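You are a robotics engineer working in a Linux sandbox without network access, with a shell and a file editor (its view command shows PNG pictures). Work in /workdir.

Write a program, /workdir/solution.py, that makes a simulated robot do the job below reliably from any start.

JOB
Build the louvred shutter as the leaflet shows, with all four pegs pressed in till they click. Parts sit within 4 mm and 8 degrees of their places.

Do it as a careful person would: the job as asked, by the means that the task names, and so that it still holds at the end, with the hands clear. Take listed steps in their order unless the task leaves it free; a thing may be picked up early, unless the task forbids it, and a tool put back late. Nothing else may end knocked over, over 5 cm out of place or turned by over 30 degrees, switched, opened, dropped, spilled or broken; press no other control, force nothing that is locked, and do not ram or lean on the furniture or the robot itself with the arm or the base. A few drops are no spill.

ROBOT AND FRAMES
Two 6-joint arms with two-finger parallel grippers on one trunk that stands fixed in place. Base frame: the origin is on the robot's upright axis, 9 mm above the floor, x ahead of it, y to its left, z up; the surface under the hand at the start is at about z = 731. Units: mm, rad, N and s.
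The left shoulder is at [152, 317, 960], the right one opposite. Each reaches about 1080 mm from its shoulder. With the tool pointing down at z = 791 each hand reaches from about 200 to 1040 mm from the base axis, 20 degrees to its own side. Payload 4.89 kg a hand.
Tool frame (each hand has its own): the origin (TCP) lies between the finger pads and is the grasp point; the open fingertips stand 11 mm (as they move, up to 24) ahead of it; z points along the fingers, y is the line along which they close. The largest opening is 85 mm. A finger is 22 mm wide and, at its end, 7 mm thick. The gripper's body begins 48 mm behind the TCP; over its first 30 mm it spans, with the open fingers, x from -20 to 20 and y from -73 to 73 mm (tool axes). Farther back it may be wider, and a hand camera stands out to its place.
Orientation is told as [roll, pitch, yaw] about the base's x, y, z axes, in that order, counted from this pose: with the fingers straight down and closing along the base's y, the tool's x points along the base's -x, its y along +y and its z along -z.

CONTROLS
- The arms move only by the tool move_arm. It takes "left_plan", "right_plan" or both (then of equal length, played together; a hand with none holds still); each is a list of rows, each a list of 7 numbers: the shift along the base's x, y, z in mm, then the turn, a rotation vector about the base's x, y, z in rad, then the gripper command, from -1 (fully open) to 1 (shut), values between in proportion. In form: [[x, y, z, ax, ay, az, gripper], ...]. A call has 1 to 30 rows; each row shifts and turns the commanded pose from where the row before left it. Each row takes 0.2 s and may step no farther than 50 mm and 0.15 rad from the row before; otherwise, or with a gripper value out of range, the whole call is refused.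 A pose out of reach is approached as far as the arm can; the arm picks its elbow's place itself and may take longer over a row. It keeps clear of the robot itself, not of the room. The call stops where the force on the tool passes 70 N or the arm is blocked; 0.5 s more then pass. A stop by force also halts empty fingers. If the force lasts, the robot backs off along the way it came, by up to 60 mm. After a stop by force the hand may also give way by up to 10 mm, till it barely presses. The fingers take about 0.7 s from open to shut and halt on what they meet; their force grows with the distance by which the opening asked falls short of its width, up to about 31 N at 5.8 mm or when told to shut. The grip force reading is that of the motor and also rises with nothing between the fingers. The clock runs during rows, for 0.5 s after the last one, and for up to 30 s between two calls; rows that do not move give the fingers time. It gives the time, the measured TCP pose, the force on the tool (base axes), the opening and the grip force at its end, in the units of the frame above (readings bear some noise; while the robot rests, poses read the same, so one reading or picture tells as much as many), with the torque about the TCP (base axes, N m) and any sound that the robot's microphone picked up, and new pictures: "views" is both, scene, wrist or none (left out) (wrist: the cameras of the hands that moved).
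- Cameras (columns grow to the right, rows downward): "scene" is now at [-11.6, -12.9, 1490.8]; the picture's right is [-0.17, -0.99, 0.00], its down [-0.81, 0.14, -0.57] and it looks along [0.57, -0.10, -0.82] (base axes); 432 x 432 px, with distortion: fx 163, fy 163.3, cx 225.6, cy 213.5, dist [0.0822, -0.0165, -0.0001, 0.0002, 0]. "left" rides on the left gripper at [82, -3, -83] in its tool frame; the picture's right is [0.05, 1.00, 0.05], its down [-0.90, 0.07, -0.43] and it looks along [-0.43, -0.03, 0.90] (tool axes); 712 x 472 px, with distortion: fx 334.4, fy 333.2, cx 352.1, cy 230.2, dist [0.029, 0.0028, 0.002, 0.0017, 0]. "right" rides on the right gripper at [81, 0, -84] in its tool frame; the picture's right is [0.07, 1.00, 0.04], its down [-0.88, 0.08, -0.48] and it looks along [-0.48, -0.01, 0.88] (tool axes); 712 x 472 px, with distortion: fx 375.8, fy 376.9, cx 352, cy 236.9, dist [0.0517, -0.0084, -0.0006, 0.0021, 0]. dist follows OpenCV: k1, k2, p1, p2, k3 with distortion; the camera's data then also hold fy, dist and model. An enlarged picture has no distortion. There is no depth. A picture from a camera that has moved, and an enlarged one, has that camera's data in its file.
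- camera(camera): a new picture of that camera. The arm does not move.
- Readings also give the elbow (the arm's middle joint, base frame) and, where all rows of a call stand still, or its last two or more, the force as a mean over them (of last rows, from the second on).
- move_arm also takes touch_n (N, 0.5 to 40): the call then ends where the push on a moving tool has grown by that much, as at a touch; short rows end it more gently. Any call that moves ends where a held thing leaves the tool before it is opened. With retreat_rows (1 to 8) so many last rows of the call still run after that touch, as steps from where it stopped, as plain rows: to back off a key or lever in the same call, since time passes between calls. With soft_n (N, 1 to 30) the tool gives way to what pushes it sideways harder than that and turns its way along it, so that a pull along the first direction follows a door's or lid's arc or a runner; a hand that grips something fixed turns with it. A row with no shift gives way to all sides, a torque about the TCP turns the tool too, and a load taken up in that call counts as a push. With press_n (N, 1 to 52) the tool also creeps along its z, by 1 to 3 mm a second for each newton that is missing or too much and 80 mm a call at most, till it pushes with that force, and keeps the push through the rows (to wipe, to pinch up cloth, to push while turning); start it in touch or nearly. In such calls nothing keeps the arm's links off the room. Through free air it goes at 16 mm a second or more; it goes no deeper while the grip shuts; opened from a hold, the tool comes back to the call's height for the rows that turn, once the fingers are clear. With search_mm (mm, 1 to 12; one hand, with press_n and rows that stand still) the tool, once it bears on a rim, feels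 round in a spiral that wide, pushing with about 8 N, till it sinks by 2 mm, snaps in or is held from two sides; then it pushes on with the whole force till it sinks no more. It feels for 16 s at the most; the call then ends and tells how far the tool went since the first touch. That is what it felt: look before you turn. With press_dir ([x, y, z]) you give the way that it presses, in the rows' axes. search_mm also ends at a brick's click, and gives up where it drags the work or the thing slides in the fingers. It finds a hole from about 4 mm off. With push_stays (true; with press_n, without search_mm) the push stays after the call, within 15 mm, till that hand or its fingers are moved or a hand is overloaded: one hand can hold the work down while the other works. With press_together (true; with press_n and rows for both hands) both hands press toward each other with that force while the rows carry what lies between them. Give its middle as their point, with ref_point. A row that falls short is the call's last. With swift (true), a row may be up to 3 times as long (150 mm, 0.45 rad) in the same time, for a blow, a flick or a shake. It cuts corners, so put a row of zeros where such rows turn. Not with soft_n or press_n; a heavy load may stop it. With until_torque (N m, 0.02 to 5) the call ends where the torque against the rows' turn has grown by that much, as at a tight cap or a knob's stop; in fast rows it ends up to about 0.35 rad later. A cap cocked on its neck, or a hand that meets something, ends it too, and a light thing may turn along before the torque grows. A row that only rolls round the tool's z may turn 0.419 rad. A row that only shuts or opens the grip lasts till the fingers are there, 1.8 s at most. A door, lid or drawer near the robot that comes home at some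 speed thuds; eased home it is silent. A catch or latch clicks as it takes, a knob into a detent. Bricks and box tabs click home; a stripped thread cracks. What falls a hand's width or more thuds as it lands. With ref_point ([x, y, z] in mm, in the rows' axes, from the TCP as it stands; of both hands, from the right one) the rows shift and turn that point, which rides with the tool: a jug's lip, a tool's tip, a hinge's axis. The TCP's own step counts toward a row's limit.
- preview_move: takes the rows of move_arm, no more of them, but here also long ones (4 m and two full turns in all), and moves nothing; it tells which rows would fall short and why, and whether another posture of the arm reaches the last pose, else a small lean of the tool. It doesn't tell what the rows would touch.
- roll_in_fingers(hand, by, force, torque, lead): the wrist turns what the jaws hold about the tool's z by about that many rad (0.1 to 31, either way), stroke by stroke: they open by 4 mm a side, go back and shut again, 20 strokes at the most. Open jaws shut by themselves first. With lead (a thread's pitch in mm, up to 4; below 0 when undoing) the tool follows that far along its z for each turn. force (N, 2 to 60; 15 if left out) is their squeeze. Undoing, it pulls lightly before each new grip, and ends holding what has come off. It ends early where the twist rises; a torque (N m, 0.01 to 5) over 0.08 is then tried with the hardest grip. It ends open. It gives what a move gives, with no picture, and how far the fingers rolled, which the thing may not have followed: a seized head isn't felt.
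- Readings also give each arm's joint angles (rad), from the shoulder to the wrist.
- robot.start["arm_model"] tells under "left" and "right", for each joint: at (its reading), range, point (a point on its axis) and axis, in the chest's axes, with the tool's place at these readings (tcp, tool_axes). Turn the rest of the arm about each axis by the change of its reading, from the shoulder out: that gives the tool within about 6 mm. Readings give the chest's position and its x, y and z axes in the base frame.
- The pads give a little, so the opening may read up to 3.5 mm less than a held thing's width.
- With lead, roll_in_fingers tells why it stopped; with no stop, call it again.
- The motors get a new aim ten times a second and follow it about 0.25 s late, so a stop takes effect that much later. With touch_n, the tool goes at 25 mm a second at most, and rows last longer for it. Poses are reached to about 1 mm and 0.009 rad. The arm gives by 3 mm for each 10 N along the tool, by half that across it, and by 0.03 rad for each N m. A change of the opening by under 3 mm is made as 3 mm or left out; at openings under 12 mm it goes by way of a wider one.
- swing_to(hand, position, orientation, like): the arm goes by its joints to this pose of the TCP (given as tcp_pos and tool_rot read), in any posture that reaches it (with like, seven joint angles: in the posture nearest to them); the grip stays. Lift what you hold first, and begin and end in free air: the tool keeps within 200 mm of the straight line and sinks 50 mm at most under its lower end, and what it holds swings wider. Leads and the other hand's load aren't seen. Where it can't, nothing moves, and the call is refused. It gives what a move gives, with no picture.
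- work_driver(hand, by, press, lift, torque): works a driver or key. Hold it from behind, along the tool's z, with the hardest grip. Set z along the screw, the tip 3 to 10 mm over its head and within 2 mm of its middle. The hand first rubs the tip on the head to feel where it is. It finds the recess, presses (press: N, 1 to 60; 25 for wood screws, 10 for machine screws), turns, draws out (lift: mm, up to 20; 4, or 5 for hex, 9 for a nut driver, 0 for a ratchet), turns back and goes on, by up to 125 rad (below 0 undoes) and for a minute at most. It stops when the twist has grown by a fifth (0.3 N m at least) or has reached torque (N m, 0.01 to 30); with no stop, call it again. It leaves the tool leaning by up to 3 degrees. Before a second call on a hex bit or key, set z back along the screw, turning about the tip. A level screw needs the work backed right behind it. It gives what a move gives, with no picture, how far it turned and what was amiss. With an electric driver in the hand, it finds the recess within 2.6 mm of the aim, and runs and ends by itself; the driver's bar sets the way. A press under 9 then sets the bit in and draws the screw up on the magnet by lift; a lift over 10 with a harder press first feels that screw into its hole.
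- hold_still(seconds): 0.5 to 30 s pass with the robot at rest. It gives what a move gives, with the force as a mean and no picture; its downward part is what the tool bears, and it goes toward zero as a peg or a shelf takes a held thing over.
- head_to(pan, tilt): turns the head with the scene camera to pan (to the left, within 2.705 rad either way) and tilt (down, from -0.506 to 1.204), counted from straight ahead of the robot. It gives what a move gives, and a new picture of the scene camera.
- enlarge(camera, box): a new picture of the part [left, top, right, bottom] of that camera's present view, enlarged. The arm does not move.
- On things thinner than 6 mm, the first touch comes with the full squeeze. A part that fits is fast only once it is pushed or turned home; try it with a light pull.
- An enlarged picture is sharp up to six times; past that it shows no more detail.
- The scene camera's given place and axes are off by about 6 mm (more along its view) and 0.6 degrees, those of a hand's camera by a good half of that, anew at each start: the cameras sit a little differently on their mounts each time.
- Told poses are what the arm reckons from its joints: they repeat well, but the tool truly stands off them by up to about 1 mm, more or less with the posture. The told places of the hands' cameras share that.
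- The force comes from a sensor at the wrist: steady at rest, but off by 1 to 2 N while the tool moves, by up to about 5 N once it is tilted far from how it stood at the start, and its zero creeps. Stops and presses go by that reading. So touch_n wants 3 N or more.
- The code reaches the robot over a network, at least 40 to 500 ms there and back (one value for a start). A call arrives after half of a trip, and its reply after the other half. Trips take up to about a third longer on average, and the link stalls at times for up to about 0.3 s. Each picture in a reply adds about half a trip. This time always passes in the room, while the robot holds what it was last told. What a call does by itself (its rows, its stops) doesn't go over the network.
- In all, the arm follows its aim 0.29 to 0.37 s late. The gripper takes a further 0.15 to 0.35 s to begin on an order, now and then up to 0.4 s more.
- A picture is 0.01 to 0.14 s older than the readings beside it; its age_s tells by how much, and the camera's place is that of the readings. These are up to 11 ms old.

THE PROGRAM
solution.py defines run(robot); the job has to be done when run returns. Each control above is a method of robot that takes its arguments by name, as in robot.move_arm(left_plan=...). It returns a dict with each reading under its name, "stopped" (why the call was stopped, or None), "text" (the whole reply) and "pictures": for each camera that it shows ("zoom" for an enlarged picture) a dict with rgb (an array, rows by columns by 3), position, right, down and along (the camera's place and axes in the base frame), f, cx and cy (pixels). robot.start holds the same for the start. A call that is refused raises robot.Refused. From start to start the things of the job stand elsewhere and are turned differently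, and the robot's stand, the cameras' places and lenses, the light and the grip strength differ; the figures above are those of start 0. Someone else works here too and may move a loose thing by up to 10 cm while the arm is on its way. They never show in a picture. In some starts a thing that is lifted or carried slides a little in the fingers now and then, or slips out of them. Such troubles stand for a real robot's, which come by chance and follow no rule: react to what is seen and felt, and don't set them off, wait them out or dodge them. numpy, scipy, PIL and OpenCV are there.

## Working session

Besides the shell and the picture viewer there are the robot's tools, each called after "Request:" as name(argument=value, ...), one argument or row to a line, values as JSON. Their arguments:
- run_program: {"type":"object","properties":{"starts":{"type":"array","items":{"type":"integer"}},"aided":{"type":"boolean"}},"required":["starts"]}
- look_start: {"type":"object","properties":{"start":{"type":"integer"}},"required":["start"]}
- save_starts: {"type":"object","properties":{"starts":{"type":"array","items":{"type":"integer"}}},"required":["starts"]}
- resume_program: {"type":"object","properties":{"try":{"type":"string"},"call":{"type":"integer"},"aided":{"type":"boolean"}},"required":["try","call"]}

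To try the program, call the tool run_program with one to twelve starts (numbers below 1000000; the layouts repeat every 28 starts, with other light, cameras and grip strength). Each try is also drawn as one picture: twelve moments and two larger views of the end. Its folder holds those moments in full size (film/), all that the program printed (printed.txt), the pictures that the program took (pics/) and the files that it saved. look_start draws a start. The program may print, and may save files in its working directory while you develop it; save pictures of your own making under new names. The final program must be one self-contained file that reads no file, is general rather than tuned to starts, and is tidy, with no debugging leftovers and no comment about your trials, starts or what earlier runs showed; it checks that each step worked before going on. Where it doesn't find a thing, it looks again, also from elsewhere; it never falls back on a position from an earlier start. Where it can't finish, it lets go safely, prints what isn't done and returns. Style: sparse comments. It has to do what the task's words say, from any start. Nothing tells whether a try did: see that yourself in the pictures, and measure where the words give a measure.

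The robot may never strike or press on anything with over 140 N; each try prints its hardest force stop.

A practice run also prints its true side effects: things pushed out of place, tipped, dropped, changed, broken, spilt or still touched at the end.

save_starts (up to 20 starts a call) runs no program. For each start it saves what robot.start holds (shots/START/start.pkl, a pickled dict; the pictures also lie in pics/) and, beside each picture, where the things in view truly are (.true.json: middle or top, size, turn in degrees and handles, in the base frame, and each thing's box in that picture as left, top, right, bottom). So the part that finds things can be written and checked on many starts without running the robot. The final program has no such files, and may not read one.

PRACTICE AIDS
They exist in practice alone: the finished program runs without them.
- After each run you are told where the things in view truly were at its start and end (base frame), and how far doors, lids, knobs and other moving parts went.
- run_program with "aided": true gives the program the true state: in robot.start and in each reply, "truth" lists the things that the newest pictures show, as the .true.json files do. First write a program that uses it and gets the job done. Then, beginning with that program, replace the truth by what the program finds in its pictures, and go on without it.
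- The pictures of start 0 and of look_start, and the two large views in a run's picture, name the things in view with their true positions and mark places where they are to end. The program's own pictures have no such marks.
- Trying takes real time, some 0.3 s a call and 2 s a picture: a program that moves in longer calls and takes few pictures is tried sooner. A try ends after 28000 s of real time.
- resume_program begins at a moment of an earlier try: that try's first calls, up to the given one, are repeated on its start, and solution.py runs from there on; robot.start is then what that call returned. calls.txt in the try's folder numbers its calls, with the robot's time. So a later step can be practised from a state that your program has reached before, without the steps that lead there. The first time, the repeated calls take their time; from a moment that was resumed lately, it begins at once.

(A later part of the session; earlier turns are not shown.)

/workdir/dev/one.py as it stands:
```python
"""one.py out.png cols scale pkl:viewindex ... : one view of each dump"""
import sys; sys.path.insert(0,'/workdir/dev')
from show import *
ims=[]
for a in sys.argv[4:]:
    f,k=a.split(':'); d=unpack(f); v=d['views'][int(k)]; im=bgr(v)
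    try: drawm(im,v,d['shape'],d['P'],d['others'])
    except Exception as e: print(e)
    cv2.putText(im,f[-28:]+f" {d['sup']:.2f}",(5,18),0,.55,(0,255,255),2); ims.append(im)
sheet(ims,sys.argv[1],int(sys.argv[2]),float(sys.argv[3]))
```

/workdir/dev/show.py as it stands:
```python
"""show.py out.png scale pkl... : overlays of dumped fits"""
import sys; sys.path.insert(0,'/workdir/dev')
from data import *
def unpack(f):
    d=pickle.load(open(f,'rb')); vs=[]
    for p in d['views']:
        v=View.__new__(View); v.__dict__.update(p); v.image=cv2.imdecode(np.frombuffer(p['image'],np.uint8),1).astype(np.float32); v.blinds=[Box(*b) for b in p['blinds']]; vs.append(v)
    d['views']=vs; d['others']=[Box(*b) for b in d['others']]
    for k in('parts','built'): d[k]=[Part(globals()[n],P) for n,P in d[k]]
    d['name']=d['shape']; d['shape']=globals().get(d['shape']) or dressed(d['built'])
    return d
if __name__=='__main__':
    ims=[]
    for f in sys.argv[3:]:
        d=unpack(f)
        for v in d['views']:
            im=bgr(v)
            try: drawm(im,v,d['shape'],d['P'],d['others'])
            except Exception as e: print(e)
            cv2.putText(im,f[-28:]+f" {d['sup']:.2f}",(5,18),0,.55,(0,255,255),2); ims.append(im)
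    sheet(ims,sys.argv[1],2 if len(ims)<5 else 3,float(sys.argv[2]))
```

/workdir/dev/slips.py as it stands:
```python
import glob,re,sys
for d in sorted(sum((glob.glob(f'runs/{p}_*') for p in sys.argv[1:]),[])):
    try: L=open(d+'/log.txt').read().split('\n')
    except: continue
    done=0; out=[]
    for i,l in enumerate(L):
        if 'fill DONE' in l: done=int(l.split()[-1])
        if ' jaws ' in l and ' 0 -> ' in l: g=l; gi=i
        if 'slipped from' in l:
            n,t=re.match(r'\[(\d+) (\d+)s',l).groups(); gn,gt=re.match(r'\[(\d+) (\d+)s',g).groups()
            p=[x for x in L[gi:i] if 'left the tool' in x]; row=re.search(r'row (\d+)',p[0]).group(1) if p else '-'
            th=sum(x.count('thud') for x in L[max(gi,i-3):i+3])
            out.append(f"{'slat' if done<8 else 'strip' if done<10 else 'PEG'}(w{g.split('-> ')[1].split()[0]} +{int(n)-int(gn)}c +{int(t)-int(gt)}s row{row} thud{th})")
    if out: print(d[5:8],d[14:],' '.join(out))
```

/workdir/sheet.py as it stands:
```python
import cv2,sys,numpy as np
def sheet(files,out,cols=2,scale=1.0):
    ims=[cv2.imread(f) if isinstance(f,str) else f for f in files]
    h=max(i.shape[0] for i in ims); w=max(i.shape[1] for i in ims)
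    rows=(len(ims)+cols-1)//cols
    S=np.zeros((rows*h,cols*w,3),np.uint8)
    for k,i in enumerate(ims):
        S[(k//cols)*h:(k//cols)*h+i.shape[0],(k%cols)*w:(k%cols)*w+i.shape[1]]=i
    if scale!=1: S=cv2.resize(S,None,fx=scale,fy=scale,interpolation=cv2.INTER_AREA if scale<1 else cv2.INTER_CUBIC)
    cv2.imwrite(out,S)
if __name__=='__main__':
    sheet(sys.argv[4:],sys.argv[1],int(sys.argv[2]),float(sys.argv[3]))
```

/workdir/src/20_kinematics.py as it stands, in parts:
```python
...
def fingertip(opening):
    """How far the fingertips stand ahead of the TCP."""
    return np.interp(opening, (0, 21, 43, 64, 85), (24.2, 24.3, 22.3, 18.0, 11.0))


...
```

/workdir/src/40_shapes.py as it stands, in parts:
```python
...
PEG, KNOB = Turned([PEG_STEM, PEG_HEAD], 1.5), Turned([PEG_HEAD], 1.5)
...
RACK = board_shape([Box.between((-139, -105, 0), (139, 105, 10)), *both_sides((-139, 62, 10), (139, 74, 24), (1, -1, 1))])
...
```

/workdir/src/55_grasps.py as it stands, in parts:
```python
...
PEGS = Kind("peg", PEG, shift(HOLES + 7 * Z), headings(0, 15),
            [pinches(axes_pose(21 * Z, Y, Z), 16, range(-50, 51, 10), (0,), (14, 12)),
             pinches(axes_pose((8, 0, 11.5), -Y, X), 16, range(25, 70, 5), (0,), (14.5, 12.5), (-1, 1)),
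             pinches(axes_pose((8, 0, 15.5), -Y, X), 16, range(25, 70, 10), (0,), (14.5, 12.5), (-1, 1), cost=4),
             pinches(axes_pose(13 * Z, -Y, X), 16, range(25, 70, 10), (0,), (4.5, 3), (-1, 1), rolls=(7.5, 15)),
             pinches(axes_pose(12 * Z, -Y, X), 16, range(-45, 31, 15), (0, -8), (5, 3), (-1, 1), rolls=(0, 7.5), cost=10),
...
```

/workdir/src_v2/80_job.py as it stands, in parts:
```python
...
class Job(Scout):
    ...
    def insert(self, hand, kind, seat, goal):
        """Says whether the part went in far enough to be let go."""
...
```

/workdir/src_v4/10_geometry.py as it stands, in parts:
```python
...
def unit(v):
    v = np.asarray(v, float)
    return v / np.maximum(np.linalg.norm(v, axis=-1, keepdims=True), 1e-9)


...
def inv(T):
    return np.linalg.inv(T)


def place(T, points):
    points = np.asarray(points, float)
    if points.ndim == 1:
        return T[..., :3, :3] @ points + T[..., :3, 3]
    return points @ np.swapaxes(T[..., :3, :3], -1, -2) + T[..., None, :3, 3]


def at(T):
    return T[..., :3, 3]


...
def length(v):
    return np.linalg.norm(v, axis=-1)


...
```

```bash
cd /workdir && cat src/55_grasps.py; sed -n 249,256p src/80_job.py; grep -n "def hand_boxes" -A32 src/20_kinematics.py src/10_geometry.py | cut -d- -f3- | cut -c1-170
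```

```text
# ------------------------------------------------------------------- grasps

def pinches(face, width, tilts, offsets, depths, sides=(1,), rolls=(0,), cost=0):
    """Tool poses, costs and widths for gripping, across its x, a face that looks along its z."""
    tilt, offset, depth, side, roll = grid(np.radians(tilts), offsets, depths, sides, np.radians(rolls)).T
    advance = (depth - 11 * abs(np.sin(tilt))) / np.cos(tilt) - fingertip(width)
    attitudes = turn(Y, roll) @ turn(X, tilt) @ turn(Z, side * np.pi / 2) @ DOWN
    costs = cost + (offset / 45) ** 2 + 2.5 * (1 - depth / depths[0]) + 50 * abs(roll)
    return face @ shift(np.outer(offset, Y)) @ attitudes @ shift(np.outer(advance, Z)), costs, np.full(len(costs), width)


def upward(poses):
    """The steepest way that runs along the pads."""
    closing = poses[..., :3, 1]
    return 60 * unit(Z - closing[..., 2:] * closing)


class Kind:
    """How a kind of part is gripped and brought home.

    It goes in with a grip as wide as the first grasps; the others only serve to hand it over. Shorts are the
    distances from its seat at which it may be let go, and marks are points by which its place in the hand shows.
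    """

    def __init__(self, name, shape, seats, flips, grasps, shorts, hover, marks):
        self.name, self.shape, self.seats, self.flips = name, shape, seats, flips
        self.grasps, self.costs, self.widths = map(np.concatenate, zip(*grasps))
        self.width = self.widths[0]
        self.shorts, self.hover, self.marks = np.array(shorts), hover, marks

    def way_out(self, seat, goals):
        return np.maximum(self.hover - goals[..., 2, 3:], 30) * seat[:3, 2]


PEG_LENGTH = 38
HALF_TURNS = turn(np.array((0 * Z, X, Y, Z)), np.pi)
SLATS = Kind("slat", SLAT, SLAT_SEATS, HALF_TURNS,
             [pinches(shift(20 * Z), 6, range(-70, 71, 10), (-70, -45, -20, 0, 20, 45, 70), (22, 12)),
              pinches(axes_pose(3 * X, Z, X), 40, (0,), (-78, -60, -40, -20, 20, 40, 60, 78), (10, 7.5, 5.4)),
              pinches(axes_pose(3 * X, Z, X), 40, (-40, -20, 20, 40), (-78, -50, -20, 20, 50, 78), (14, 10))],
             shorts=(1.5, 10, 18, 26, 31), hover=55, marks=((0, -88, 20), (0, 88, 20)))
STRIPS = Kind("strip", STRIP, STRIP_SEATS, HALF_TURNS,
              [pinches(axes_pose(6 * Z, Y, Z), 40, range(-40, 41, 10), range(-60, 61, 15), (7, 4.5)),
               pinches(axes_pose(6 * Z, Y, Z), 40, (-20, 0, 20), (-50, -25, 0, 25, 50), (12, 9.5), rolls=(-14, -8, 8, 14), cost=15),
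               pinches(axes_pose(6 * Z, Y, Z), 40, (-20, 0, 20), (-100, -80, 80, 100), (10,), cost=32),
               pinches(axes_pose(20 * Y, Z, Y), 12, (-40, -20, 0, 20, 40), (-100, -70, -45, -20, 20, 45, 70, 100), (22, 13))],
              shorts=(1, 2, 3), hover=14, marks=((-100, 0, 6), (100, 0, 6)))
PEGS = Kind("peg", PEG, shift(HOLES + 7 * Z), headings(0, 15),
            [pinches(axes_pose(21 * Z, Y, Z), 16, range(-50, 51, 10), (0,), (14, 12)),
             pinches(axes_pose((8, 0, 11.5), -Y, X), 16, range(25, 70, 5), (0,), (14.5, 12.5), (-1, 1)),
             pinches(axes_pose((8, 0, 15.5), -Y, X), 16, range(25, 70, 10), (0,), (14.5, 12.5), (-1, 1), cost=4),
             pinches(axes_pose(13 * Z, -Y, X), 16, range(25, 70, 10), (0,), (4.5, 3), (-1, 1), rolls=(7.5, 15)),
             pinches(axes_pose(12 * Z, -Y, X), 16, range(-45, 31, 15), (0, -8), (5, 3), (-1, 1), rolls=(0, 7.5), cost=10),
             pinches(axes_pose(-19 * Z, Y, -Z), 8, range(-40, 41, 20), (0,), (14, 11)),
             pinches(axes_pose(-12 * Z, -Y, X), 8, range(-48, 25, 18), (0,), (4.5, 3), (-1, 1), rolls=(7.5, 15)),
             pinches(axes_pose((4, 0, -12), -Y, X), 8, range(-48, 25, 8), (0,), (10.5, 8.5), (-1, 1)),
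             pinches(axes_pose(8 * X, Z, X), PEG_LENGTH, (0,), (-6, -3, 0, 3, 6), (14.5, 12, 10), cost=12)],
            shorts=(6, 12, 15), hover=31, marks=((0, 0, -19), (0, 0, 19)))
KINDS = SLATS, STRIPS, PEGS
PRESS_TILTS = np.radians(np.arange(-50, 51, 10))
PRESSES = turn(Y, PRESS_TILTS) @ DOWN @ shift(np.outer(10.5 * np.sign(PRESS_TILTS), X) - fingertip(0) * Z)
SLIDES = np.array([shift((x, 0, 15 + z)) @ turn(Y, a) @ shift(-15 * Z) for x, z, a in grid((-8, 0, 8), (0, 7), (-0.3, -0.15, 0, 0.15, 0.3))])
PROBES = np.sqrt(np.arange(14))[:, None] * turn(Z, 2.4 * np.arange(14))[:, :3, 0]
DRAGS = np.concatenate([far * headings(0, 45)[:, :3, 0] for far in (12, 25, 45, 75, 110)])
HANDOVER = 25
HANDLES = {FRAME: [pinches(shift((x, 0, 46)), 24, (-30, 0, 30), (-40, 0, 40), (14,), (-1, 1)) for x in (-148, 148)],
           RACK: [pinches(axes_pose((0, y, 24), Y, Z), 12, (-30, 0, 30), range(-108, 109, 36), (11,), (-1, 1)) for y in (-68, 68)],
           TRAY: [pinches(shift((55, 0, 36)), 30, (-30, 0, 30), (-60, 0, 60), (14,), (-1, 1))]}


            costs[widths == width] += np.where(room > 3, 15 / np.maximum(room, 1), np.inf)
        costs[(widths == giver.width) & (widths != kind.width)] = np.inf
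        best = np.argsort(costs)[:80]
        angles = grid(np.arange(-0.9, 0.7, 0.3), giver.linkage.side * np.arange(-1.0, -0.3, 0.2), np.arange(-2.8, 2.9, 0.35))
        spots = [np.array((x, y, self.table + z)) for x in (650, 780) for y in (-250, 0, 250) for z in (130, 200)]
        poses = np.concatenate([self.attitudes(giver, spot, angles) @ giver.hold for spot in spots])
        poses[:, :3, 3] = np.repeat(spots, len(angles), 0)
        poses = poses[giver.linkage.spare_reach(poses @ inv(giver.hold) @ backs[::3, None]).min(0) > 5]
src/20_kinematics.py:35:def hand_boxes(opening):
    """The gripper's outline, for telling what it hides."""
    w, t = opening / 2, fingertip(opening)
    boxes = [Box.between((-20, -66, -95), (20, 66, -62)), Box.between((-38, -42, -300), (38, 42, -78))]
    for s in (-1, 1):
        boxes += [Box.between((-11, s * w, t - 38), (11, s * (w + 7.5), t)),
                  Box.between((-8, s * (w + 6), t - 40), (8, s * (w + 16), t - 14)),
                  Box.between((-19, s * (w + 1), -60), (19, s * (w + 33), t - 37)),
                  Box.between((-19, s * 14, -70), (19, s * min(w + 52, 74), t - 54))]
    return boxes


class Linkage:
    """One arm's geometry.

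    A posture is (pan, wrist distance, TCP height, pitch, lean, roll).
    """

    def __init__(self, side, shoulder):
        self.side, self.shoulder = side, np.asarray(shoulder, float)
        self.outmost = 0.45

    def posture(self, T):
        wrist = at(T) - TOOL * T[..., :3, 2] - self.shoulder
        out = np.sqrt(np.maximum(length(wrist[..., :2]) ** 2 - SIDE_STEP ** 2, 1))
        pan = heading(wrist) + self.side * np.arctan2(SIDE_STEP, out)
        M = turn(Z, -pan) @ T @ DOWN
        pitch = np.arctan2(M[..., 0, 2], M[..., 2, 2])
        lean = np.arcsin(np.clip(-M[..., 1, 2], -1, 1))
        roll = np.arctan2(M[..., 1, 0], M[..., 1, 1])
        return np.stack([pan, out - WRIST * np.cos(pitch), T[..., 2, 3], pitch, lean, roll], -1)

    def wrist_height(self, u):
```

```bash
cd /workdir && export OMP_NUM_THREADS=1 && cat > dev/t24.py <<'E'
"""contact of the pads with the peg, per grasp"""
import sys; sys.path.insert(0,'/workdir/dev')
from data import *
def contact(G,w,m):
    zs=np.arange(5,16.6,.25) if w==16 else np.arange(-15,5,.25)
    ax=unit(G[:3,1]*(1,1,0))*w/2
    out=[]
    for s in(-1,1):
        p=place(inv(G),np.outer(zs,Z)+s*ax)
        out.append(.25*(np.minimum(11-abs(p[:,0]),fingertip(w)-p[:,2])>m).sum())
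    return min(out)
if __name__=='__main__':
    import re,collections
    res=collections.defaultdict(list)
    for f in glob.glob('runs/01[6-9]*/log.txt')+glob.glob('runs/02*/log.txt'):
        g=None
        for l in open(f):
            m=re.search(r'plan_pick .* grasp (\d+) \[(.*?)\] w(16|8) ',l)
            if 'plan_pick' in l: g=m and (int(m[1]),np.array(m[2].split(),float))
            m=re.search(r'jaws \w+ 0 -> ([\d.]+)',l)
            if m and g:
                k=length(at(PEGS.grasps)-g[1]).argmin()
                if length(at(PEGS.grasps[k])-g[1])<.3: res[k].append(float(m[1]))
                g=None
    for k in sorted(res): print(k,PEGS.widths[k],[contact(PEGS.grasps[k],PEGS.widths[k],m) for m in(0,1.5,3)],f'c{PEGS.costs[k]:.1f}',len(res[k]),'miss',sum(r<5 for r in res[k]))
    c=np.array([contact(G,w,1.5) if w<20 else 9 for G,w in zip(PEGS.grasps,PEGS.widths)])
    print(len(c),(c<1).sum(),(c<3).sum())
E
python3 dev/t24.py; cat dev/t15.py | head -40
```

```text
0 16 [np.float64(9.0), np.float64(6.75), np.float64(4.5)] c0.0 1 miss 0
1 16 [np.float64(4.25), np.float64(2.0), np.float64(0.0)] c0.4 2 miss 0
10 16 [np.float64(9.5), np.float64(8.0), np.float64(6.5)] c0.0 44 miss 1
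12 16 [np.float64(8.0), np.float64(6.5), np.float64(5.0)] c0.0 32 miss 0
16 16 [np.float64(7.0), np.float64(5.25), np.float64(3.5)] c0.0 3 miss 0
18 16 [np.float64(7.5), np.float64(5.5), np.float64(3.5)] c0.0 2 miss 1
21 16 [np.float64(4.25), np.float64(2.0), np.float64(0.0)] c0.4 1 miss 0
22 16 [np.float64(11.75), np.float64(10.25), np.float64(6.5)] c0.0 1 miss 0
24 16 [np.float64(8.5), np.float64(5.0), np.float64(1.25)] c0.3 3 miss 0
26 16 [np.float64(11.75), np.float64(9.0), np.float64(5.5)] c0.0 2 miss 0
28 16 [np.float64(7.5), np.float64(4.5), np.float64(1.0)] c0.3 2 miss 0
30 16 [np.float64(11.25), np.float64(8.5), np.float64(5.0)] c0.0 8 miss 0
34 16 [np.float64(10.75), np.float64(8.25), np.float64(4.5)] c0.0 6 miss 0
38 16 [np.float64(10.5), np.float64(8.5), np.float64(4.5)] c0.0 12 miss 0
42 16 [np.float64(10.75), np.float64(8.75), np.float64(4.5)] c0.0 1 miss 0
44 16 [np.float64(6.75), np.float64(4.75), np.float64(0.5)] c0.3 2 miss 0
48 16 [np.float64(7.0), np.float64(5.0), np.float64(0.75)] c0.3 4 miss 0
52 16 [np.float64(7.25), np.float64(5.75), np.float64(1.0)] c0.3 2 miss 0
64 16 [np.float64(3.0), np.float64(0.25), np.float64(0.0)] c4.3 2 miss 0
68 16 [np.float64(2.5), np.float64(0.5), np.float64(0.0)] c4.3 1 miss 0
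72 16 [np.float64(3.0), np.float64(1.0), np.float64(0.0)] c4.3 1 miss 0
82 16 [np.float64(0.0), np.float64(0.0), np.float64(0.0)] c7.4 1 miss 0
86 16 [np.float64(0.0), np.float64(0.0), np.float64(0.0)] c6.5 1 miss 1
99 16 [np.float64(0.0), np.float64(0.0), np.float64(0.0)] c13.9 1 miss 1
146 16 [np.float64(6.75), np.float64(2.0), np.float64(0.0)] c11.0 1 miss 0
194 16 [np.float64(0.0), np.float64(0.0), np.float64(0.0)] c11.0 3 miss 3
202 16 [np.float64(0.0), np.float64(0.0), np.float64(0.0)] c11.0 1 miss 1
210 16 [np.float64(0.0), np.float64(0.0), np.float64(0.0)] c11.0 1 miss 1
214 8 [np.float64(8.0), np.float64(6.0), np.float64(4.0)] c0.0 2 miss 1
222 8 [np.float64(8.0), np.float64(6.0), np.float64(4.0)] c0.0 2 miss 2
224 8 [np.float64(0.0), np.float64(0.0), np.float64(0.0)] c6.5 2 miss 2
268 8 [np.float64(5.25), np.float64(3.0), np.float64(0.75)] c0.0 1 miss 0
272 8 [np.float64(7.0), np.float64(4.25), np.float64(1.5)] c0.0 1 miss 0
276 8 [np.float64(10.25), np.float64(6.75), np.float64(3.0)] c0.0 2 miss 0
278 8 [np.float64(5.0), np.float64(1.25), np.float64(0.0)] c0.5 2 miss 0
280 8 [np.float64(15.75), np.float64(12.0), np.float64(6.5)] c0.0 9 miss 1
282 8 [np.float64(9.75), np.float64(4.25), np.float64(0.0)] c0.5 1 miss 0
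284 8 [np.float64(14.75), np.float64(13.25), np.float64(11.75)] c0.0 5 miss 0
288 8 [np.float64(14.0), np.float64(12.5), np.float64(11.0)] c0.0 3 miss 0
292 8 [np.float64(13.75), np.float64(12.25), np.float64(10.75)] c0.0 1 miss 0
298 8 [np.float64(13.5), np.float64(9.75), np.float64(3.0)] c0.5 1 miss 0
319 112 146
"""monte carlo: which grasp sets free a randomly lying peg"""
import sys; sys.path.insert(0,'/workdir/dev')
from plan import *
def yawed(p,a): return shift(p)@turn(X,np.radians(a))@axes_pose(0*X,-Y,X)
SETS=dict(now=[(PEGS.grasps,PEGS.costs,PEGS.widths)],
 headneg=[pinches(axes_pose(12*Z,-Y,X),16,(-45,-30,-15,0,15),(0,),(5,3),(-1,1),rolls=(0,7.5))],
 yaw=[pinches(yawed(11*Z,a),16,(-30,0,30),(0,),(5,3),(-1,1),rolls=(0,7.5)) for a in(-20,20)],
 ends=[pinches(axes_pose(0*X,Z,X),38,(0,),(-6,0,6),(3,),rolls=(-12,12))],
 tip=[pinches(axes_pose(-20*Z,-Y,X),8,(-45,-30,-15,0,15),(0,),(5,3),(-1,1))],
 top=[pinches(axes_pose(21*Z,-Y,X),16,(-15,0,15,30),(0,),(5,3),(-1,1))])
KS={k:Kind('peg',PEG,PEGS.seats,PEGS.flips,v,PEGS.shorts,31,PEGS.marks) for k,v in SETS.items()}
def one(n):
    rng=np.random.default_rng(n); j,_=upto(n,'peg'); own=[p for p in j.loose if p.pose[2,2]<.5]; j.loose=[]; out=[]
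    T=j.fixtures[TRAY].pose
    for k in range(22):
        if k<len(own): part=own[k]
        else:
            while 1:
                c=at(own[rng.integers(len(own))].pose if k%2 else T@shift(55*X))+rng.uniform(-110,110,3); c[2]=j.table+8
                q=place(inv(T),c); r=place(inv(j.fixtures[RACK].pose),c)
                if (abs(q[:2])<(90,135)).all() or (abs(r[:2])<(129,95)).all(): c[2]+=10
                part=Part(PEG,flat_pose(c,rng.uniform(0,7))@turn(Y,np.pi/2)); h=place(part.pose,PEG.hull)
                if not j.over_frame(c) and clearance(h[None],np.zeros(len(h)),j.boxes())[0]>-.5: break
        res={s:int(sum(np.isfinite(j.taking(h,K,part)).sum() for h in j.hands)) for s,K in KS.items()}
        if res['now']<3 or k<2 and res['now']<30:
            h=place(part.pose,PEG.hull); near=min(((clearance((h+Z)[None],np.zeros(len(h)),[b for b in p.boxes() if b.corners()[:,2].max()>h[:,2].min()+2])[0],nm) for nm,p in dict(frame=j.frame,rack=j.fixtures[RACK],tray=j.fixtures[TRAY],leaf=j.fixtures[LEAFLET]).items()))
            print(n,'own' if k<2 else '   ',at(part.pose).round(),f'dist {min(length((at(part.pose)-h.linkage.shoulder)[:2]) for h in j.hands):.0f} {near[1]} {near[0]:.0f}',list(res.values()),flush=True)
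if __name__=='__main__':
    from multiprocessing import Pool
    print(list(KS),[len(K.grasps) for K in KS.values()],len(Ws)*22)
    Pool(2).map(one,sorted(Ws),1)
```

```bash
cd /workdir && sed -n '80,100p;122,128p;152,345p' runs/023_start337/log.txt | grep -v "stopped in row [0-9]* ([a-z ]*): touch\|fit_frame\|jaws [a-z]* [1-9]\|fit stray SLAT 0.[0-3]\|stray none" | cut -c1-140 | sed 's/ [0-9]*s r[0-9]*\]/]/' | grep -v "feel left \[[ -]*[01]\.[0-9 ] *[ -]*[01]\.[0-9 ] *[ -]*[01]\.[0-9 ]*\]" | head -120
```

```text
[139] feel left [-0.  -1.  -2.1] F[2.9 2.3 5.9] load [ 4.6 -0.2 56.5]
[140] feel left [ -1.4   6.5 -13.2] F[ 1.2  0.6 -0.3] load [-8.6  0.3 38.3]
[141]   fit check_hold SLAT 0.10 d [ 0.7  1.9 -0.1] r[-0.2  1.5  0.4] true [ 1.9 -2.7  5.5]
[143]   fit measure_hold SLAT 0.22 d [ 0.1 -0.1  2.6] r[-33.8   1.1  -1.7] true [  3.7 -11.2  -1.7]
[143]   fit measure_hold SLAT 0.28 d [-0.2 32.6  5.7] r[ 1.2 18.2 -0.9] true [  6.6 -43.8  -4.9]
[143] SETBACK bring the part does not show in the fingers
[148]   fit check_hold SLAT 0.45 d [1.1 3.2 1.5] r[-0.6 -7.3 -0.1] true [ 3.2 -4.7  4.5]
[150]   fit measure_hold SLAT 0.84 d [  3.2 -10.5   8.4] r[-33.1  -2.8  -0.1] true [ 0.3  0.8 -1.2]
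[150]   fit measure_hold SLAT 0.85 d [ 0.2 -0.   0.1] r[ 0.   0.1 -0.1] true [ 0.1  0.9 -1.3]
[150]   fit measure_hold SLAT 0.89 d [ 0.  -0.1 -0.1] r[ 0.  0. -0.] true [ 0.   1.  -1.2]
[153]   fit check_hold SLAT 0.42 d [ 0.1  0.7 -1.2] r[ 0.5  1.2 -0.2] true [-1.1  1.7 -3.6]
[155]   fit measure_hold SLAT 0.57 d [-0.4 -8.5 -4.3] r[-16.1   0.9  -0.6] true [-0.7  0.8 -1.9]
[155]   fit measure_hold SLAT 0.51 d [-0.3  0.5 -0.3] r[-0.1  0.1  0.1] true [-0.4  0.3 -1.6]
[155]   fit measure_hold SLAT 0.40 d [ 0.1  0.  -0. ] r[-0.  -0.4  0. ] true [-0.5  0.3 -1.6]
[188] feel left [ -2.    8.8 -14.2] F[0.4 1.9 1.4] load [23.9  0.4 39.2]
[189]   fit check_hold SLAT 0.09 d [ 0.4  2.1 -0.1] r[-0.1  2.8  0.3] true [ 2.  -2.7  5.7]
[191]   fit measure_hold SLAT 0.23 d [  0.7 -11.4   7.2] r[-37.8   3.8  -1.3] true [ 2.6 -0.3  0.9]
[191]   fit measure_hold SLAT 0.23 d [-0.1  7.3  6.3] r[2.2 5.8 0.1] true [ 3.1 -7.8 -4.8]
[191] SETBACK bring the part does not show in the fingers
[221]   fit close_in SLAT 0.85 d [-0.5  0.3 -0.3] r[0.2 0.3 0. ] true [-0.4 -0.9  0.5]
[224] jaws left 0 -> 6.1 at [826.5 443.1 791.8] tilt 20 cam [-0.8 -0.5 -0.3]
[226]   fit check_hold SLAT 0.93 d [-0.3 -0.2  0.2] r[-0.1 -0.2 -0.1] true [-0.2 -0.6  0.2]
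[227]   ! left stopped in row 7 (left hand): the held thing left the tool; the commanded pose is now the measured one  F [0.9, 0.3
[227] SETBACK play a part slipped from the fingers
[231]   fit sitting SLAT 0.00 d [0. 0. 0.] r[-0. -0.  0.] true [-25.6  -0.1 -18.7]
[250]   fit stray SLAT 0.88 d [-12.   89.3   8.1] r[ 66.1  85.3 -56.6] true [ 0.2 -0.3 -1.2]
[250] stray [851.5 398.9 746. ] r[ 66.1  85.3 -56.6]
[250] find SLAT missing 0 [826 485 768] [807 516 768] [852 399 746]
[250] plan_pick left [807.5 515.6 767.8] grasp 132 [ 0.  -1.6 24.5] w6 tilt 20 cam [-0.8 -0.5 -0.3]
[254]   fit close_in SLAT 0.81 d [-0.1  0.9 -0. ] r[ 0. -0. -0.] true [-0.5 -1.1  0.2]
[257] jaws left 0 -> 6.1 at [806.5 515.3 791.2] tilt 20 cam [-0.8 -0.5 -0.3]
[259]   fit check_hold SLAT 0.95 d [-0.2 -0.2  0.1] r[ 0.1 -0.2  0.1] true [-0.   0.1 -0.1]
[261]   fit check_hold SLAT 0.64 d [-2.1  1.2  1.9] r[-0.3  4.2 -0.3] true [ 2.4 -1.5 -2.7]
[263]   fit measure_hold SLAT 0.54 d [ -1.8 -11.5  -0.3] r[-15.6   2.7  -1.8] true [1.9 0.3 0.7]
[263]   fit measure_hold SLAT 0.57 d [-0.9  0.7 -1.7] r[0.2 0.  0.4] true [ 2.8 -0.4  2.4]
[263]   fit measure_hold SLAT 0.67 d [-0.2 -0.   0. ] r[0.  0.1 0.1] true [ 3.  -0.4  2.4]
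[269] feel left [ -1.6   6.4 -12.4] F[-0.7  3.2  2.4] load [51.4  0.6 37.7]
[270]   fit check_hold SLAT 0.11 d [-0.3  1.4  0.2] r[-0.1  4.2  0.1] true [ 2.6 -2.2  6.3]
[272]   fit measure_hold SLAT 0.41 d [  0.1 -12.1   6.6] r[-34.4   4.3  -1.9] true [2.6 0.8 2.1]
[272]   fit measure_hold SLAT 0.43 d [-0.5 48.   1.3] r[ 2.4  5.7 -1.4] true [  4.1 -47.    3.2]
[272]   fit measure_hold SLAT 0.26 d [-0.1 -0.1 -0.1] r[ 0.  -0.1  0. ] true [  4.2 -47.    3.3]
[277]   fit sitting SLAT 0.02 d [ 0.1 -0.   5.4] r[ 0.7 -0.  -0. ] true [-0.3 -1.  15.7]
[277] SETBACK fill the slat does not sit in its place
[281]   fit sitting SLAT 0.02 d [ 0. -0.  4.] r[ 1.1  0.  -0. ] true [-0.2 -0.9 16.9]
[300]   fit stray SLAT 0.74 d [-0.  -0.2  8.4] r[ 65.3  84.3 -56.9] true [ 0.5 -0.2 -1.3]
[300] stray [851.5 398.7 746.2] r[ 65.3  84.3 -56.9]
[310]   fit stray SLAT 0.91 d [  0.4 -76.6  41.1] r[ 11.3  39.  -69.9] true [ 0.1 -0.5 -1.3]
[310] stray [894.9 163.6 778.9] r[ 11.3  39.  -69.9]
[310] find SLAT missing 0 [826 485 768] [851 399 746] [895 164 779]
[310] plan_pick right [894.9 163.6 778.9] grasp 144 [  0.  -22.6  24.5] w6 tilt 38 cam [-1.  -0.1 -0.2]
[315]   fit close_in SLAT 0.67 d [-0.4 -0.  -0.6] r[-0.   1.4  0.1] true [ 0.5 -0.5 -0.7]
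[318] jaws right 0 -> 6.1 at [883.7 143.5 802.3] tilt 39 cam [-1.  -0.1 -0.2]
[320]   fit check_hold SLAT 0.93 d [ 0.  -0.1 -0.2] r[-0.1 -0.   0.1] true [ 0.2  0.1 -0. ]
[322]   fit check_hold SLAT 0.93 d [ 0.1 -0.2 -0.3] r[-0.1 -0.1  0.1] true [ 0.2 -0.3 -0.3]
[328]   fit check_hold SLAT 0.85 d [-0.3 -0.  -0.3] r[-0.1 -0.   0. ] true [0.4 0.4 0.5]
[333]   fit sitting SLAT 1.00 d [-0.  0. -1.] r[ 0.1 -0.  -0. ] true [-0.3 -0.5 -0.2]
[333] fill DONE 6
[333] plan_pick left [826.3 484.5 767.8] grasp 130 [  0.  -21.6  24.5] w6 tilt 20 cam [-0.8 -0.5 -0.3]
[337]   fit close_in SLAT 0.75 d [-0.2  0.9 -0.4] r[ 0.2  0.2 -0. ] true [-0.4 -0.8  0.6]
[340] jaws left 0 -> 6.1 at [808.2 473.6 791.6] tilt 20 cam [-0.8 -0.5 -0.3]
[342]   fit check_hold SLAT 0.99 d [-0.2 -0.4  0.1] r[-0.  -0.3  0.1] true [-0.5 -0.3  0.2]
[344]   fit check_hold SLAT 0.51 d [-1.8  0.7  1.6] r[-0.4  3.7 -0.6] true [ 1.8 -0.8 -1.1]
[346]   fit measure_hold SLAT 0.62 d [ -1.5 -12.1  -4.6] r[-16.4   0.8  -0.9] true [1.3 0.3 0.4]
[346]   fit measure_hold SLAT 0.63 d [-1.1  0.8 -1.3] r[-0.3  0.5  0.5] true [ 2.4 -0.6  1.7]
[346]   fit measure_hold SLAT 0.58 d [-0.5 -0.2 -0.1] r[ 0.1  1.  -0. ] true [ 2.9 -0.5  1.9]
[351] feel left [-0.2  0.4 -2.9] F[1.3 6.  5.5] load [96.1  0.  57.9]
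[352] feel left [-0.1  2.  -3.2] F[ 0.   2.7 12.6] load [86.5 -0.1 42. ]
[353]   fit check_hold SLAT 0.65 d [-0.5  1.1  0.5] r[-0.3  3.8  0.1] true [ 3.8 -2.   1. ]
[357]   fit sitting SLAT 0.00 d [ 0.  0. -0.] r[0. 0. 0.] true [-0.1  0.8 21. ]
[357] SETBACK fill the slat does not sit in its place
[361]   fit sitting SLAT 0.00 d [0. 0. 0.] r[-0.  0. -0.] true [ 0.1  0.7 21.1]
[384]   fit stray SLAT 0.78 d [-0.2  0.3  8.5] r[ 87.1 -67.6  71.3] true [-0.6  0.1 -1. ]
[384] stray [851.3 399.  746.4] r[ 87.1 -67.6  71.3]
[384]   fit stray SLAT 0.54 d [-0.8  1.3 10.6] r[ 62.5  81.8 -59.6] true [2.4 0.5 0.4]
[384] stray [850.6 400.  748.5] r[ 62.5  81.8 -59.6]
[384] find SLAT missing 0 [851 399 746] [851 400 748]
[384] drag False to [851.3 399.  746.4]
[390] jaws left 0 -> 11.9 at [721.5 526.9 772.8] tilt 0 cam [-0.5  0.9 -0. ]
[393] haul RACK [-16.1  36.6   0. ] -> [-16.2  37.6   0. ]
[393] SETBACK plan_pick no slat can be gripped
[397]   fit sitting SLAT 0.00 d [0. 0. 0.] r[ 0. -0. -0.] true [-0.1  0.8 21.3]
[420]   fit rested SLAT 0.68 d [ 0.   0.1 -0.4] r[-0.1  0.  -0. ] true [-0.1 -0.5 -0.3]
[420]   fit stray SLAT 0.68 d [-0.8  7.8  3. ] r[ 62.9  73.2 -62.9] true [-0.1 -0.5 -0.3]
[420] stray [850.5 406.8 740.9] r[ 62.9  73.2 -62.9]
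[420]   fit stray SLAT 0.40 d [-1.5  7.   7.3] r[ 57.2  67.4 -66.4] true [ 4.   0.4 -1.6]
[420] stray [849.8 406.  745.2] r[ 57.2  67.4 -66.4]
[420] find SLAT missing 0 [851 407 741] [850 406 745]
[420] plan_pick left [849.8 406.  745.2] grasp 212 [20.2 78.   0. ] w40 tilt 8 cam [-1.  -0.2  0. ]
[424]   fit close_in SLAT 0.66 d [-0.4 -0.3 -0.9] r[-0.5  0.6  0.2] true [-3.6 -0.1 -0.7]
[427] jaws left 0 -> 0.0 at [772.9 399.3 767.4] tilt 8 cam [-1.  -0.1 -0. ]
[428] SETBACK grip the grip missed
[433]   fit sitting SLAT 0.98 d [-0.  -0.  -0.9] r[-0. -0.  0.] true [-0.8  0.  -0.5]
[433] fill DONE 7
[440] find SLAT missing 0 [855 411 768]
[440] plan_pick left [855.3 410.8 767.9] grasp 145 [  0.  -28.4  34.5] w6 tilt 32 cam [-0.9 -0.1 -0.5]
[444]   fit close_in SLAT 0.10 d [  2.5 -26.3   0.1] r[ 0.  -0.4 -0. ] true [ 18.1  21.5 -23.7]
[444]   fit close_in SLAT 0.18 d [  4.2  -0.3 -10.5] r[-0.1 -2.  -0.1] true [ 16.7  -4.5 -17.5]
[444] SETBACK pick the part is not where it was
[448]   fit sitting SLAT 0.00 d [ 0. -0.  0.] r[0. 0. 0.] true [-25.5  -0.  -18.9]
[471]   fit rested SLAT 0.77 d [ 0.  -0.2 -0.2] r[ 0. -0.  0.] true [ 0.1 -0.2 -0.8]
[471]   fit stray SLAT 0.77 d [ -1.4 -17.6   3. ] r[ 77.9 -63.3  77.9] true [ 0.1 -0.2 -0.8]
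[471] stray [853.9 393.2 740.9] r[ 77.9 -63.3  77.9]
[471] find SLAT missing 0 [854 393 741]
[473] feel left [  0.1   0.4 -15.2] F[ 1.   0.2 -0.5]
[474] play PRESS [747.5 372.8 769.6] F[3.4 0.2 5.1] op 0.0 {'stopped': None}
[474] drag True to [780.5 377.8 740.9]
[474] SETBACK plan_pick no slat can be gripped
[479]   fit sitting SLAT 0.00 d [0. 0. 0.] r[-0. -0. -0.] true [-25.4  -0.  -18.7]
[502]   fit rested SLAT 0.77 d [ 0.   0.3 -0.1] r[-0.  0.  0.] true [-0.1  0.4 -0.8]
[502]   fit stray SLAT 0.76 d [-4.8  0.4  3. ] r[ 60.6  74.4 -60.6] true [-0.1  0.4 -0.8]
[502] stray [775.7 378.2 740.9] r[ 60.6  74.4 -60.6]
[502] find SLAT missing 0 [776 378 741]
[502] plan_pick left [775.7 378.2 740.9] grasp 212 [20.2 78.   0. ] w40 tilt 0 cam [-1.  -0.2 -0. ]
[506]   fit close_in SLAT 0.89 d [-0.9 -2.5 -0.3] r[ 0. -0. -0.] true [ 1.1  2.1 -0.5]
[509] jaws left 0 -> 40.0 at [701.6 362.4 760.7] tilt 0 cam [-1.  -0.2  0. ]
[510] plan_handover [780.    0.  867.9] r[ 10.4 -52.8  37.1] (np.int64(0), np.int64(145))
[514]   fit measure_hold SLAT 0.72 d [-17.   15.3  -0.4] r[  0.7   0.1 -17.4] true [-1.1 -0.1 -0.3]
[514]   fit measure_hold SLAT 0.68 d [-0.1 -0.  -0.1] r[ 0.1 -0.2  0.1] true [-1.  -0.  -0.2]
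[514]   fit measure_hold SLAT 0.93 d [-0.   0.1  0. ] r[-0.  0. -0.] true [-1.  -0.1 -0.2]
[517] jaws right 0 -> 6.1 at [774.  -32.5 892.4] tilt 54 cam [ 0.9 -0.5 -0.2]
```

```bash
cd /workdir && export OMP_NUM_THREADS=1 && R=runs/023_start337; python3 dev/one.py v/a.png 2 0.8 $R/f261_check_hold.pkl:0 $R/f270_check_hold.pkl:0 $R/f263_measure_hold.pkl:0 runs/023_start415/f101_check_hold.pkl:0; sed -n 38,60p runs/023_start415/log.txt | cut -c1-140| sed 's/ [0-9]*s r[0-9]*\]/]/' | grep -v "stopped in"
```

```text
[88]   fit close_in SLAT 0.95 d [0.1 0.5 0.6] r[ 0.1 -0.4 -0.1] true [0.9 1.3 0.3]
[90] feel left [-0.3 -0.1  0.1] F[ 0.5 -1.4  0.3]
[91] jaws left 0 -> 5.9 at [797.3 341.4 792.8] tilt 30 cam [-0.9 -0.  -0.5]
[93]   fit check_hold SLAT 0.96 d [-0.5  0.4  0.3] r[-0.2 -0.   0.1] true [ 0.5  0.6 -0.3]
[95]   fit check_hold SLAT 0.76 d [-0.1 -0.2 -0.3] r[-0.1 -0.2 -0.1] true [0.3 1.3 0.1]
[95]   fit fit_frame WORK 0.68 d [-0.  -0.2  0.2] r[-0.  -0.1 -0.1] 
[97] feel left [-0.3  0.2  0.9] F[ 1.  -1.9  0.6] load [-19.8   3.1  59.4]
[98] feel left [-1.2  0.   0.2] F[ 1.2 -2.2 -0.1] load [-20.   -0.2  60.1]
[99] feel left [ 0.5 -0.  -0.4] F[ 0.8 -2.5  0.2] load [-24.3  -1.3  54.9]
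[100] feel left [-0.3 -0.3  0.2] F[ 0.6 -2.6  0.2] load [-45.1  -0.   24.8]
[101]   fit check_hold SLAT 0.00 d [ 0. -0.  0.] r[-0. -0.  0.] true [0.1 0.8 0.3]
[103]   fit measure_hold SLAT 0.42 d [ -0.2 -21.8  -8.6] r[-16.7  -2.4   0.8] true [1.4 9.6 6.3]
[103]   fit measure_hold SLAT 0.19 d [  0.2 -16.5  15.1] r[1.  5.6 0.3] true [ 2.3 25.9 -9. ]
[103] SETBACK bring the part does not show in the fingers
[107]   fit fit_frame WORK 0.74 d [ 0.8 -0.8  0.6] r[-0.  0.  0.] 
[107]   fit fit_frame WORK 0.74 d [ 0.8 -0.8  0.6] r[-0.  0.  0.] 
[108]   fit check_hold SLAT 0.96 d [0.2 0.4 0.2] r[ 0.1 -0.1 -0.1] true [ 0.1  0.4 -0.2]
[110]   fit measure_hold SLAT 0.71 d [ 0.2 -8.7 -6.3] r[-17.7  -0.1  -0.1] true [-0.1 -1.7  0.4]
[110]   fit measure_hold SLAT 0.68 d [ 0.1  0.  -0.1] r[-0.1  0.1 -0.1] true [-0.2 -1.7  0.5]
[110]   fit measure_hold SLAT 0.87 d [-0.  -0.7 -0.3] r[ 0.4 -0.   0. ] true [-0.2 -1.   0.7]
[113]   fit check_hold SLAT 0.68 d [-0.  -1.9 -0.9] r[ 0.6 -0.3  0.1] true [0.3 0.5 1. ]
[113]   fit fit_frame WORK 0.70 d [-0.8  0.2  0.1] r[-0.  -0.1 -0.1] 
[115] feel left [ 0.1  0.1 -0. ] F[ 0.7 -2.2  0.6] load [-20.8   3.3  60.3]
```

View /workdir/v/a.png

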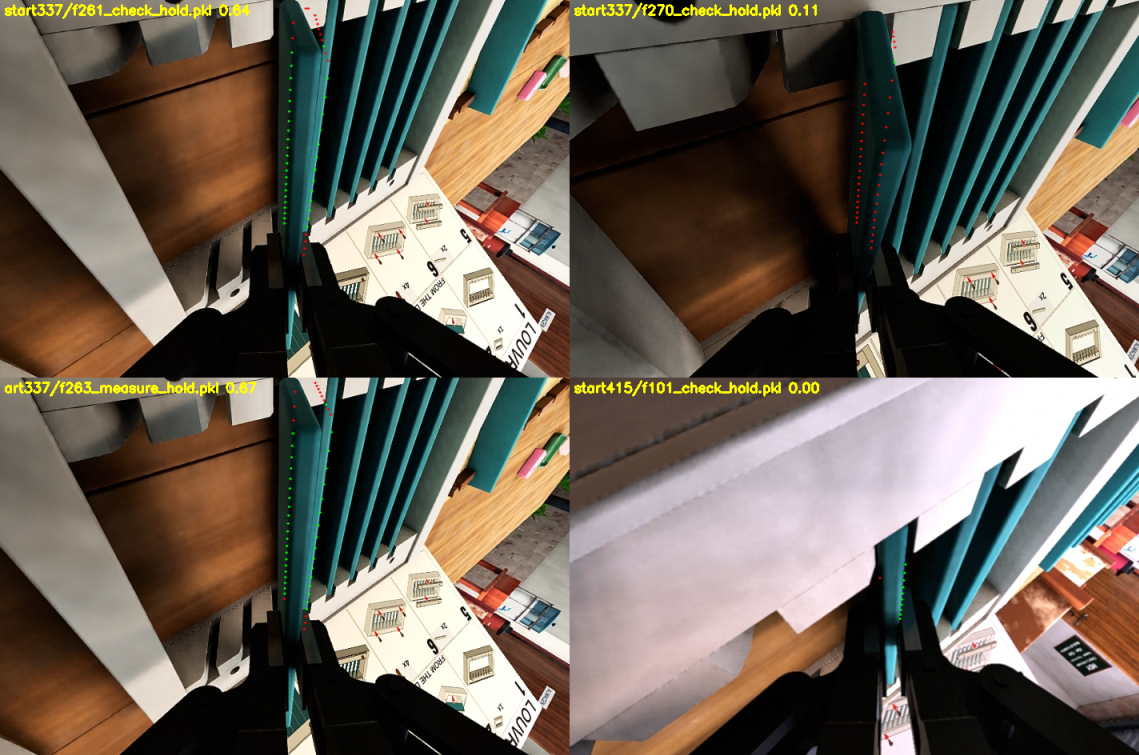

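```bash
cd /workdir
cat > dev/lg.sh <<'E'
#!/bin/bash
# lg.sh run_start 'sed ranges'
sed -n "$2" runs/${1/_/_start}/log.txt | grep -v "stopped in row [0-9]* ([a-z ]*): touch\|fit_frame WORK [01].[089]\|jaws [a-z]* [1-9]\|fit stray [A-Z]* 0.[0-3]\|stray none\|check_tray\|confirm_peg PEG 0.[0-4]" | sed 's/ [0-9]*s r[0-9]*\]/]/; s/  */ /g' | cut -c1-130 | grep -v "feel left \[[ -]*[01]\.[0-9 ] *[ -]*[01]\.[0-9 ] *[ -]*[01]\.[0-9 ]*\]"
E
chmod +x dev/lg.sh; dev/lg.sh 023_402 '140,190p'; echo; dev/lg.sh 023_407 '104,132p;150,165p'; echo; dev/lg.sh 023_416 '218,245p'
```

```text
[223] jaws right 0 -> 6.0 at [795.7 232.8 796.3] tilt 30 cam [-0.9 0. -0.5]
[225] fit check_hold SLAT 0.76 d [ 0.7 -0.1 0.3] r[ 0.2 -0.8 -0.4] true [-0.4 -0.6 -0.4]
[227] fit check_hold SLAT 0.87 d [ 0.2 -0.2 0.5] r[ 0.7 -0. -0.1] true [-0.2 0.6 -1. ]
[227] fit fit_frame WORK 0.73 d [-0.3 0.3 -0.4] r[-0.1 -0. 0.1] 
[233] fit check_hold SLAT 0.72 d [-0.6 -0.4 -0.5] r[-0.4 0.5 -0.1] true [ 0.6 1.2 -0.5]
[237] fit sitting SLAT 0.00 d [-0. -0. -0.] r[-0. -0. 0.] true [ 0.4 0.7 14.8]
[237] SETBACK fill the slat does not sit in its place
[241] fit sitting SLAT 0.00 d [-0. 0. -0.3] r[ 0. -0. -0.] true [ 0.3 0.7 15.1]
[283] fit stray SLAT 0.94 d [ -2.5 -112.4 21.1] r[ 61.4 75.1 -65.8] true [-14.4 1.2 -7.1]
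[283] stray [ 823. -167.3 752.7] r[ 61.4 75.1 -65.8]
[283] find SLAT missing 0 [ 823 -167 753]
[283] drag False to [ 823. -167.3 752.7]
[283] SETBACK plan_pick no slat can be gripped
[287] fit fit_frame WORK 0.79 d [-0.2 0.4 0.6] r[-0. 0.1 0. ] 
[287] fit fit_frame WORK 0.79 d [-0.2 0.4 0.6] r[-0. 0.1 0. ] 
[287] fit sitting SLAT 0.25 d [ 0.3 0. 10.9] r[ 0.2 -0.1 0. ] true [0.1 0.7 3.6]
[309] fit stray SLAT 0.86 d [ 0.7 7.3 35.4] r[ 21.9 30.9 -80.3] true [-0. 0.4 0. ]
[309] stray [ 823.6 -160.1 767. ] r[ 21.9 30.9 -80.3]
[309] find SLAT missing 0 [ 824 -160 767]
[311] feel left [ -0.1 -0.7 -20.2] F[-0.1 1.5 -0.3]
[312] play PRESS [ 786.8 -148.3 793.3] F[ 0.2 -0.7 -0.4] op 0.0 {'stopped': None}
[312] drag True to [ 822. -148.2 767. ]
[312] SETBACK plan_pick no slat can be gripped
[317] fit fit_frame WORK 0.79 d [-0.5 0.6 0.4] r[-0. 0.1 0. ] 
[317] fit fit_frame WORK 0.79 d [-0.5 0.6 0.4] r[-0. 0.1 0. ] 
[317] fit sitting SLAT 0.96 d [-0. 0. -0.8] r[ 0.1 -0. -0. ] true [-0.1 0.6 -0.8]
[317] fill DONE 8
[328] fit find_strips STRIP 0.94 d [1.4 0.5 0.1] r[ 0.4 0. -0.1] true [0.3 0.7 0. ]

[179] fit check_hold SLAT 0.53 d [-0.1 -0. -0.9] r[ 0.3 -0.6 0. ] true [1.1 0.5 1. ]
[183] fit fit_frame WORK 0.75 d [-0.3 -0.1 0. ] r[-0. 0.1 -0. ] 
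[183] fit fit_frame WORK 0.75 d [-0.3 -0.1 0. ] r[-0. 0.1 -0. ] 
[183] fit sitting SLAT 0.96 d [-0. -0. -0.6] r[-0. -0. 0.] true [0.2 0.3 0.9]
[183] fill DONE 6
[183] SETBACK plan_pick no slat can be gripped
[185] fit fit_frame WORK 0.78 d [0. 0.1 0. ] r[0. 0.1 0. ] 
[185] fit fit_frame WORK 0.78 d [0. 0.1 0. ] r[0. 0.1 0. ] 
[187] fit fit_frame WORK 0.77 d [ 0.1 -0.5 -0.1] r[-0. 0.1 0. ] 
[187] fit fit_frame WORK 0.77 d [ 0.1 -0.5 -0.1] r[-0. 0.1 0. ] 
[187] fit sitting SLAT 0.00 d [0. 0. 0.] r[ 0. 0. -0.] true [-24.5 0.7 -16.9]
[196] find SLAT missing 0 [ 985 -174 764] [1023 -172 764]
[202] jaws right 0 -> 12.1 at [ 897. -249. 769.2] tilt 0 cam [-1. -0. -0.]
[205] haul RACK [-38.5 -11. 0. ] -> [-37.9 -11.2 0. ]
[205] SETBACK plan_pick no slat can be gripped
[209] fit fit_frame WORK 0.79 d [-0.1 -0.7 -0.2] r[-0.1 0.1 -0. ] 
[209] fit fit_frame WORK 0.79 d [-0.1 -0.7 -0.2] r[-0.1 0.1 -0. ] 
[209] fit sitting SLAT 0.00 d [0. 0. 0.] r[-0. -0. 0.] true [-24.5 0.5 -16.7]
[228] fit rested SLAT 0.65 d [0.1 0.1 0. ] r[0. 0. 0.] true [ 0.2 -1.3 0.3]
[252] fit sitting SLAT 0.85 d [-0. 0. -1.] r[ 0. -0. -0.] true [-0.9 0.4 1. ]
[252] fill DONE 7
[258] jaws right 0 -> 12.1 at [ 861.6 -259.6 769.3] tilt 0 cam [-1. -0. 0.]
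[261] haul RACK [-38.4 -11.1 0. ] -> [-75.5 -22.9 0. ]
[261] SETBACK plan_pick no slat can be gripped
[265] fit fit_frame WORK 0.77 d [ 0.1 -0.8 -0.1] r[-0.1 0.1 0. ] 
[265] fit fit_frame WORK 0.77 d [ 0.1 -0.8 -0.1] r[-0.1 0.1 0. ] 
[265] fit sitting SLAT 0.00 d [-0. 0. 0.] r[-0. -0. 0.] true [-25.3 0.7 -17.4]
[278] find SLAT missing 0 [ 948 -193 764]
[278] plan_pick right [ 947.9 -192.9 763.6] grasp 133 [ 0. -5.3 34.5] w6 tilt 20 cam [ 0. -0.9 -0.3]
[283] fit close_in SLAT 0.71 d [-0.3 1.4 -0.4] r[ 0.1 1.1 -0.1] true [ 0.3 -2.5 0.8]

[285] fit check_hold STRIP 0.75 d [ 3.7 -0.6 2.5] r[-4.9 -0.2 -0.1] true [-4.6 1.5 -2.6]
[287] fit measure_hold STRIP 0.80 d [10.8 0. -8.3] r[ -1. -16.9 0. ] true [0. 0.6 0.1]
[287] fit measure_hold STRIP 0.49 d [ 4.6 -0.5 1.3] r[-2.5 -0.7 -0.4] true [-4.6 1.2 -1.1]
[287] fit measure_hold STRIP 0.74 d [ 0.3 -0. 0.2] r[-1.1 0. 0. ] true [-4.9 1.2 -1.3]
[288] fit fit_frame WORK 0.62 d [-0. -0.2 -0. ] r[-0. 0. -0.2] 
[292] feel left [-0.1 -0.6 -3.7] F[-2.2 -3. 3.8] load [-0.4 94.2 53.1]
[293] feel left [-0.1 -0.5 -4. ] F[-4.9 -2.8 10.3] load [-0.1 96. 53.1]
[297] fit sitting LAID_STRIP 0.81 d [ 5.3 -0.4 1.4] r[-0. -0. 0.4] 
[297] fit sitting STRIP 0.85 d [0.1 0.1 1.2] r[ 0.5 -0. -0. ] true [-0.3 0.4 -0.5]
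[297] SETBACK fill the strip does not sit in its place
[301] fit sitting LAID_STRIP 0.81 d [ 5.1 -0.4 1.4] r[-0. -0.2 0.3] 
[301] fit sitting STRIP 0.85 d [0.3 0.1 1.2] r[ 0.5 0. -0. ] true [-0.1 0.4 -0.4]
[301] plan_pick left [898.5 53.1 794.2] grasp 96 [18. 0. 23.1] w40 tilt 10 cam [-0.2 1. -0.2]
[305] fit close_in STRIP 0.89 d [-0.4 -0.4 1.6] r[-0.5 0.4 -0.2] true [ 0.3 -0. -0.7]
[308] jaws left 0 -> 40.1 at [895.1 70.8 818.3] tilt 11 cam [-0.2 1. -0.2]
[310] fit check_hold STRIP 0.52 d [-0.1 -0.3 -0.2] r[0.3 0.2 0.1] true [0.3 0.6 0.6]
[312] fit check_hold STRIP 0.65 d [ 0.6 0.1 -0.1] r[ 0.1 -0. 0. ] true [ 0.1 0.3 -0.5]
[312] fit fit_frame WORK 0.69 d [-0. 0.5 -0.1] r[-0. 0. -0.1] 
```

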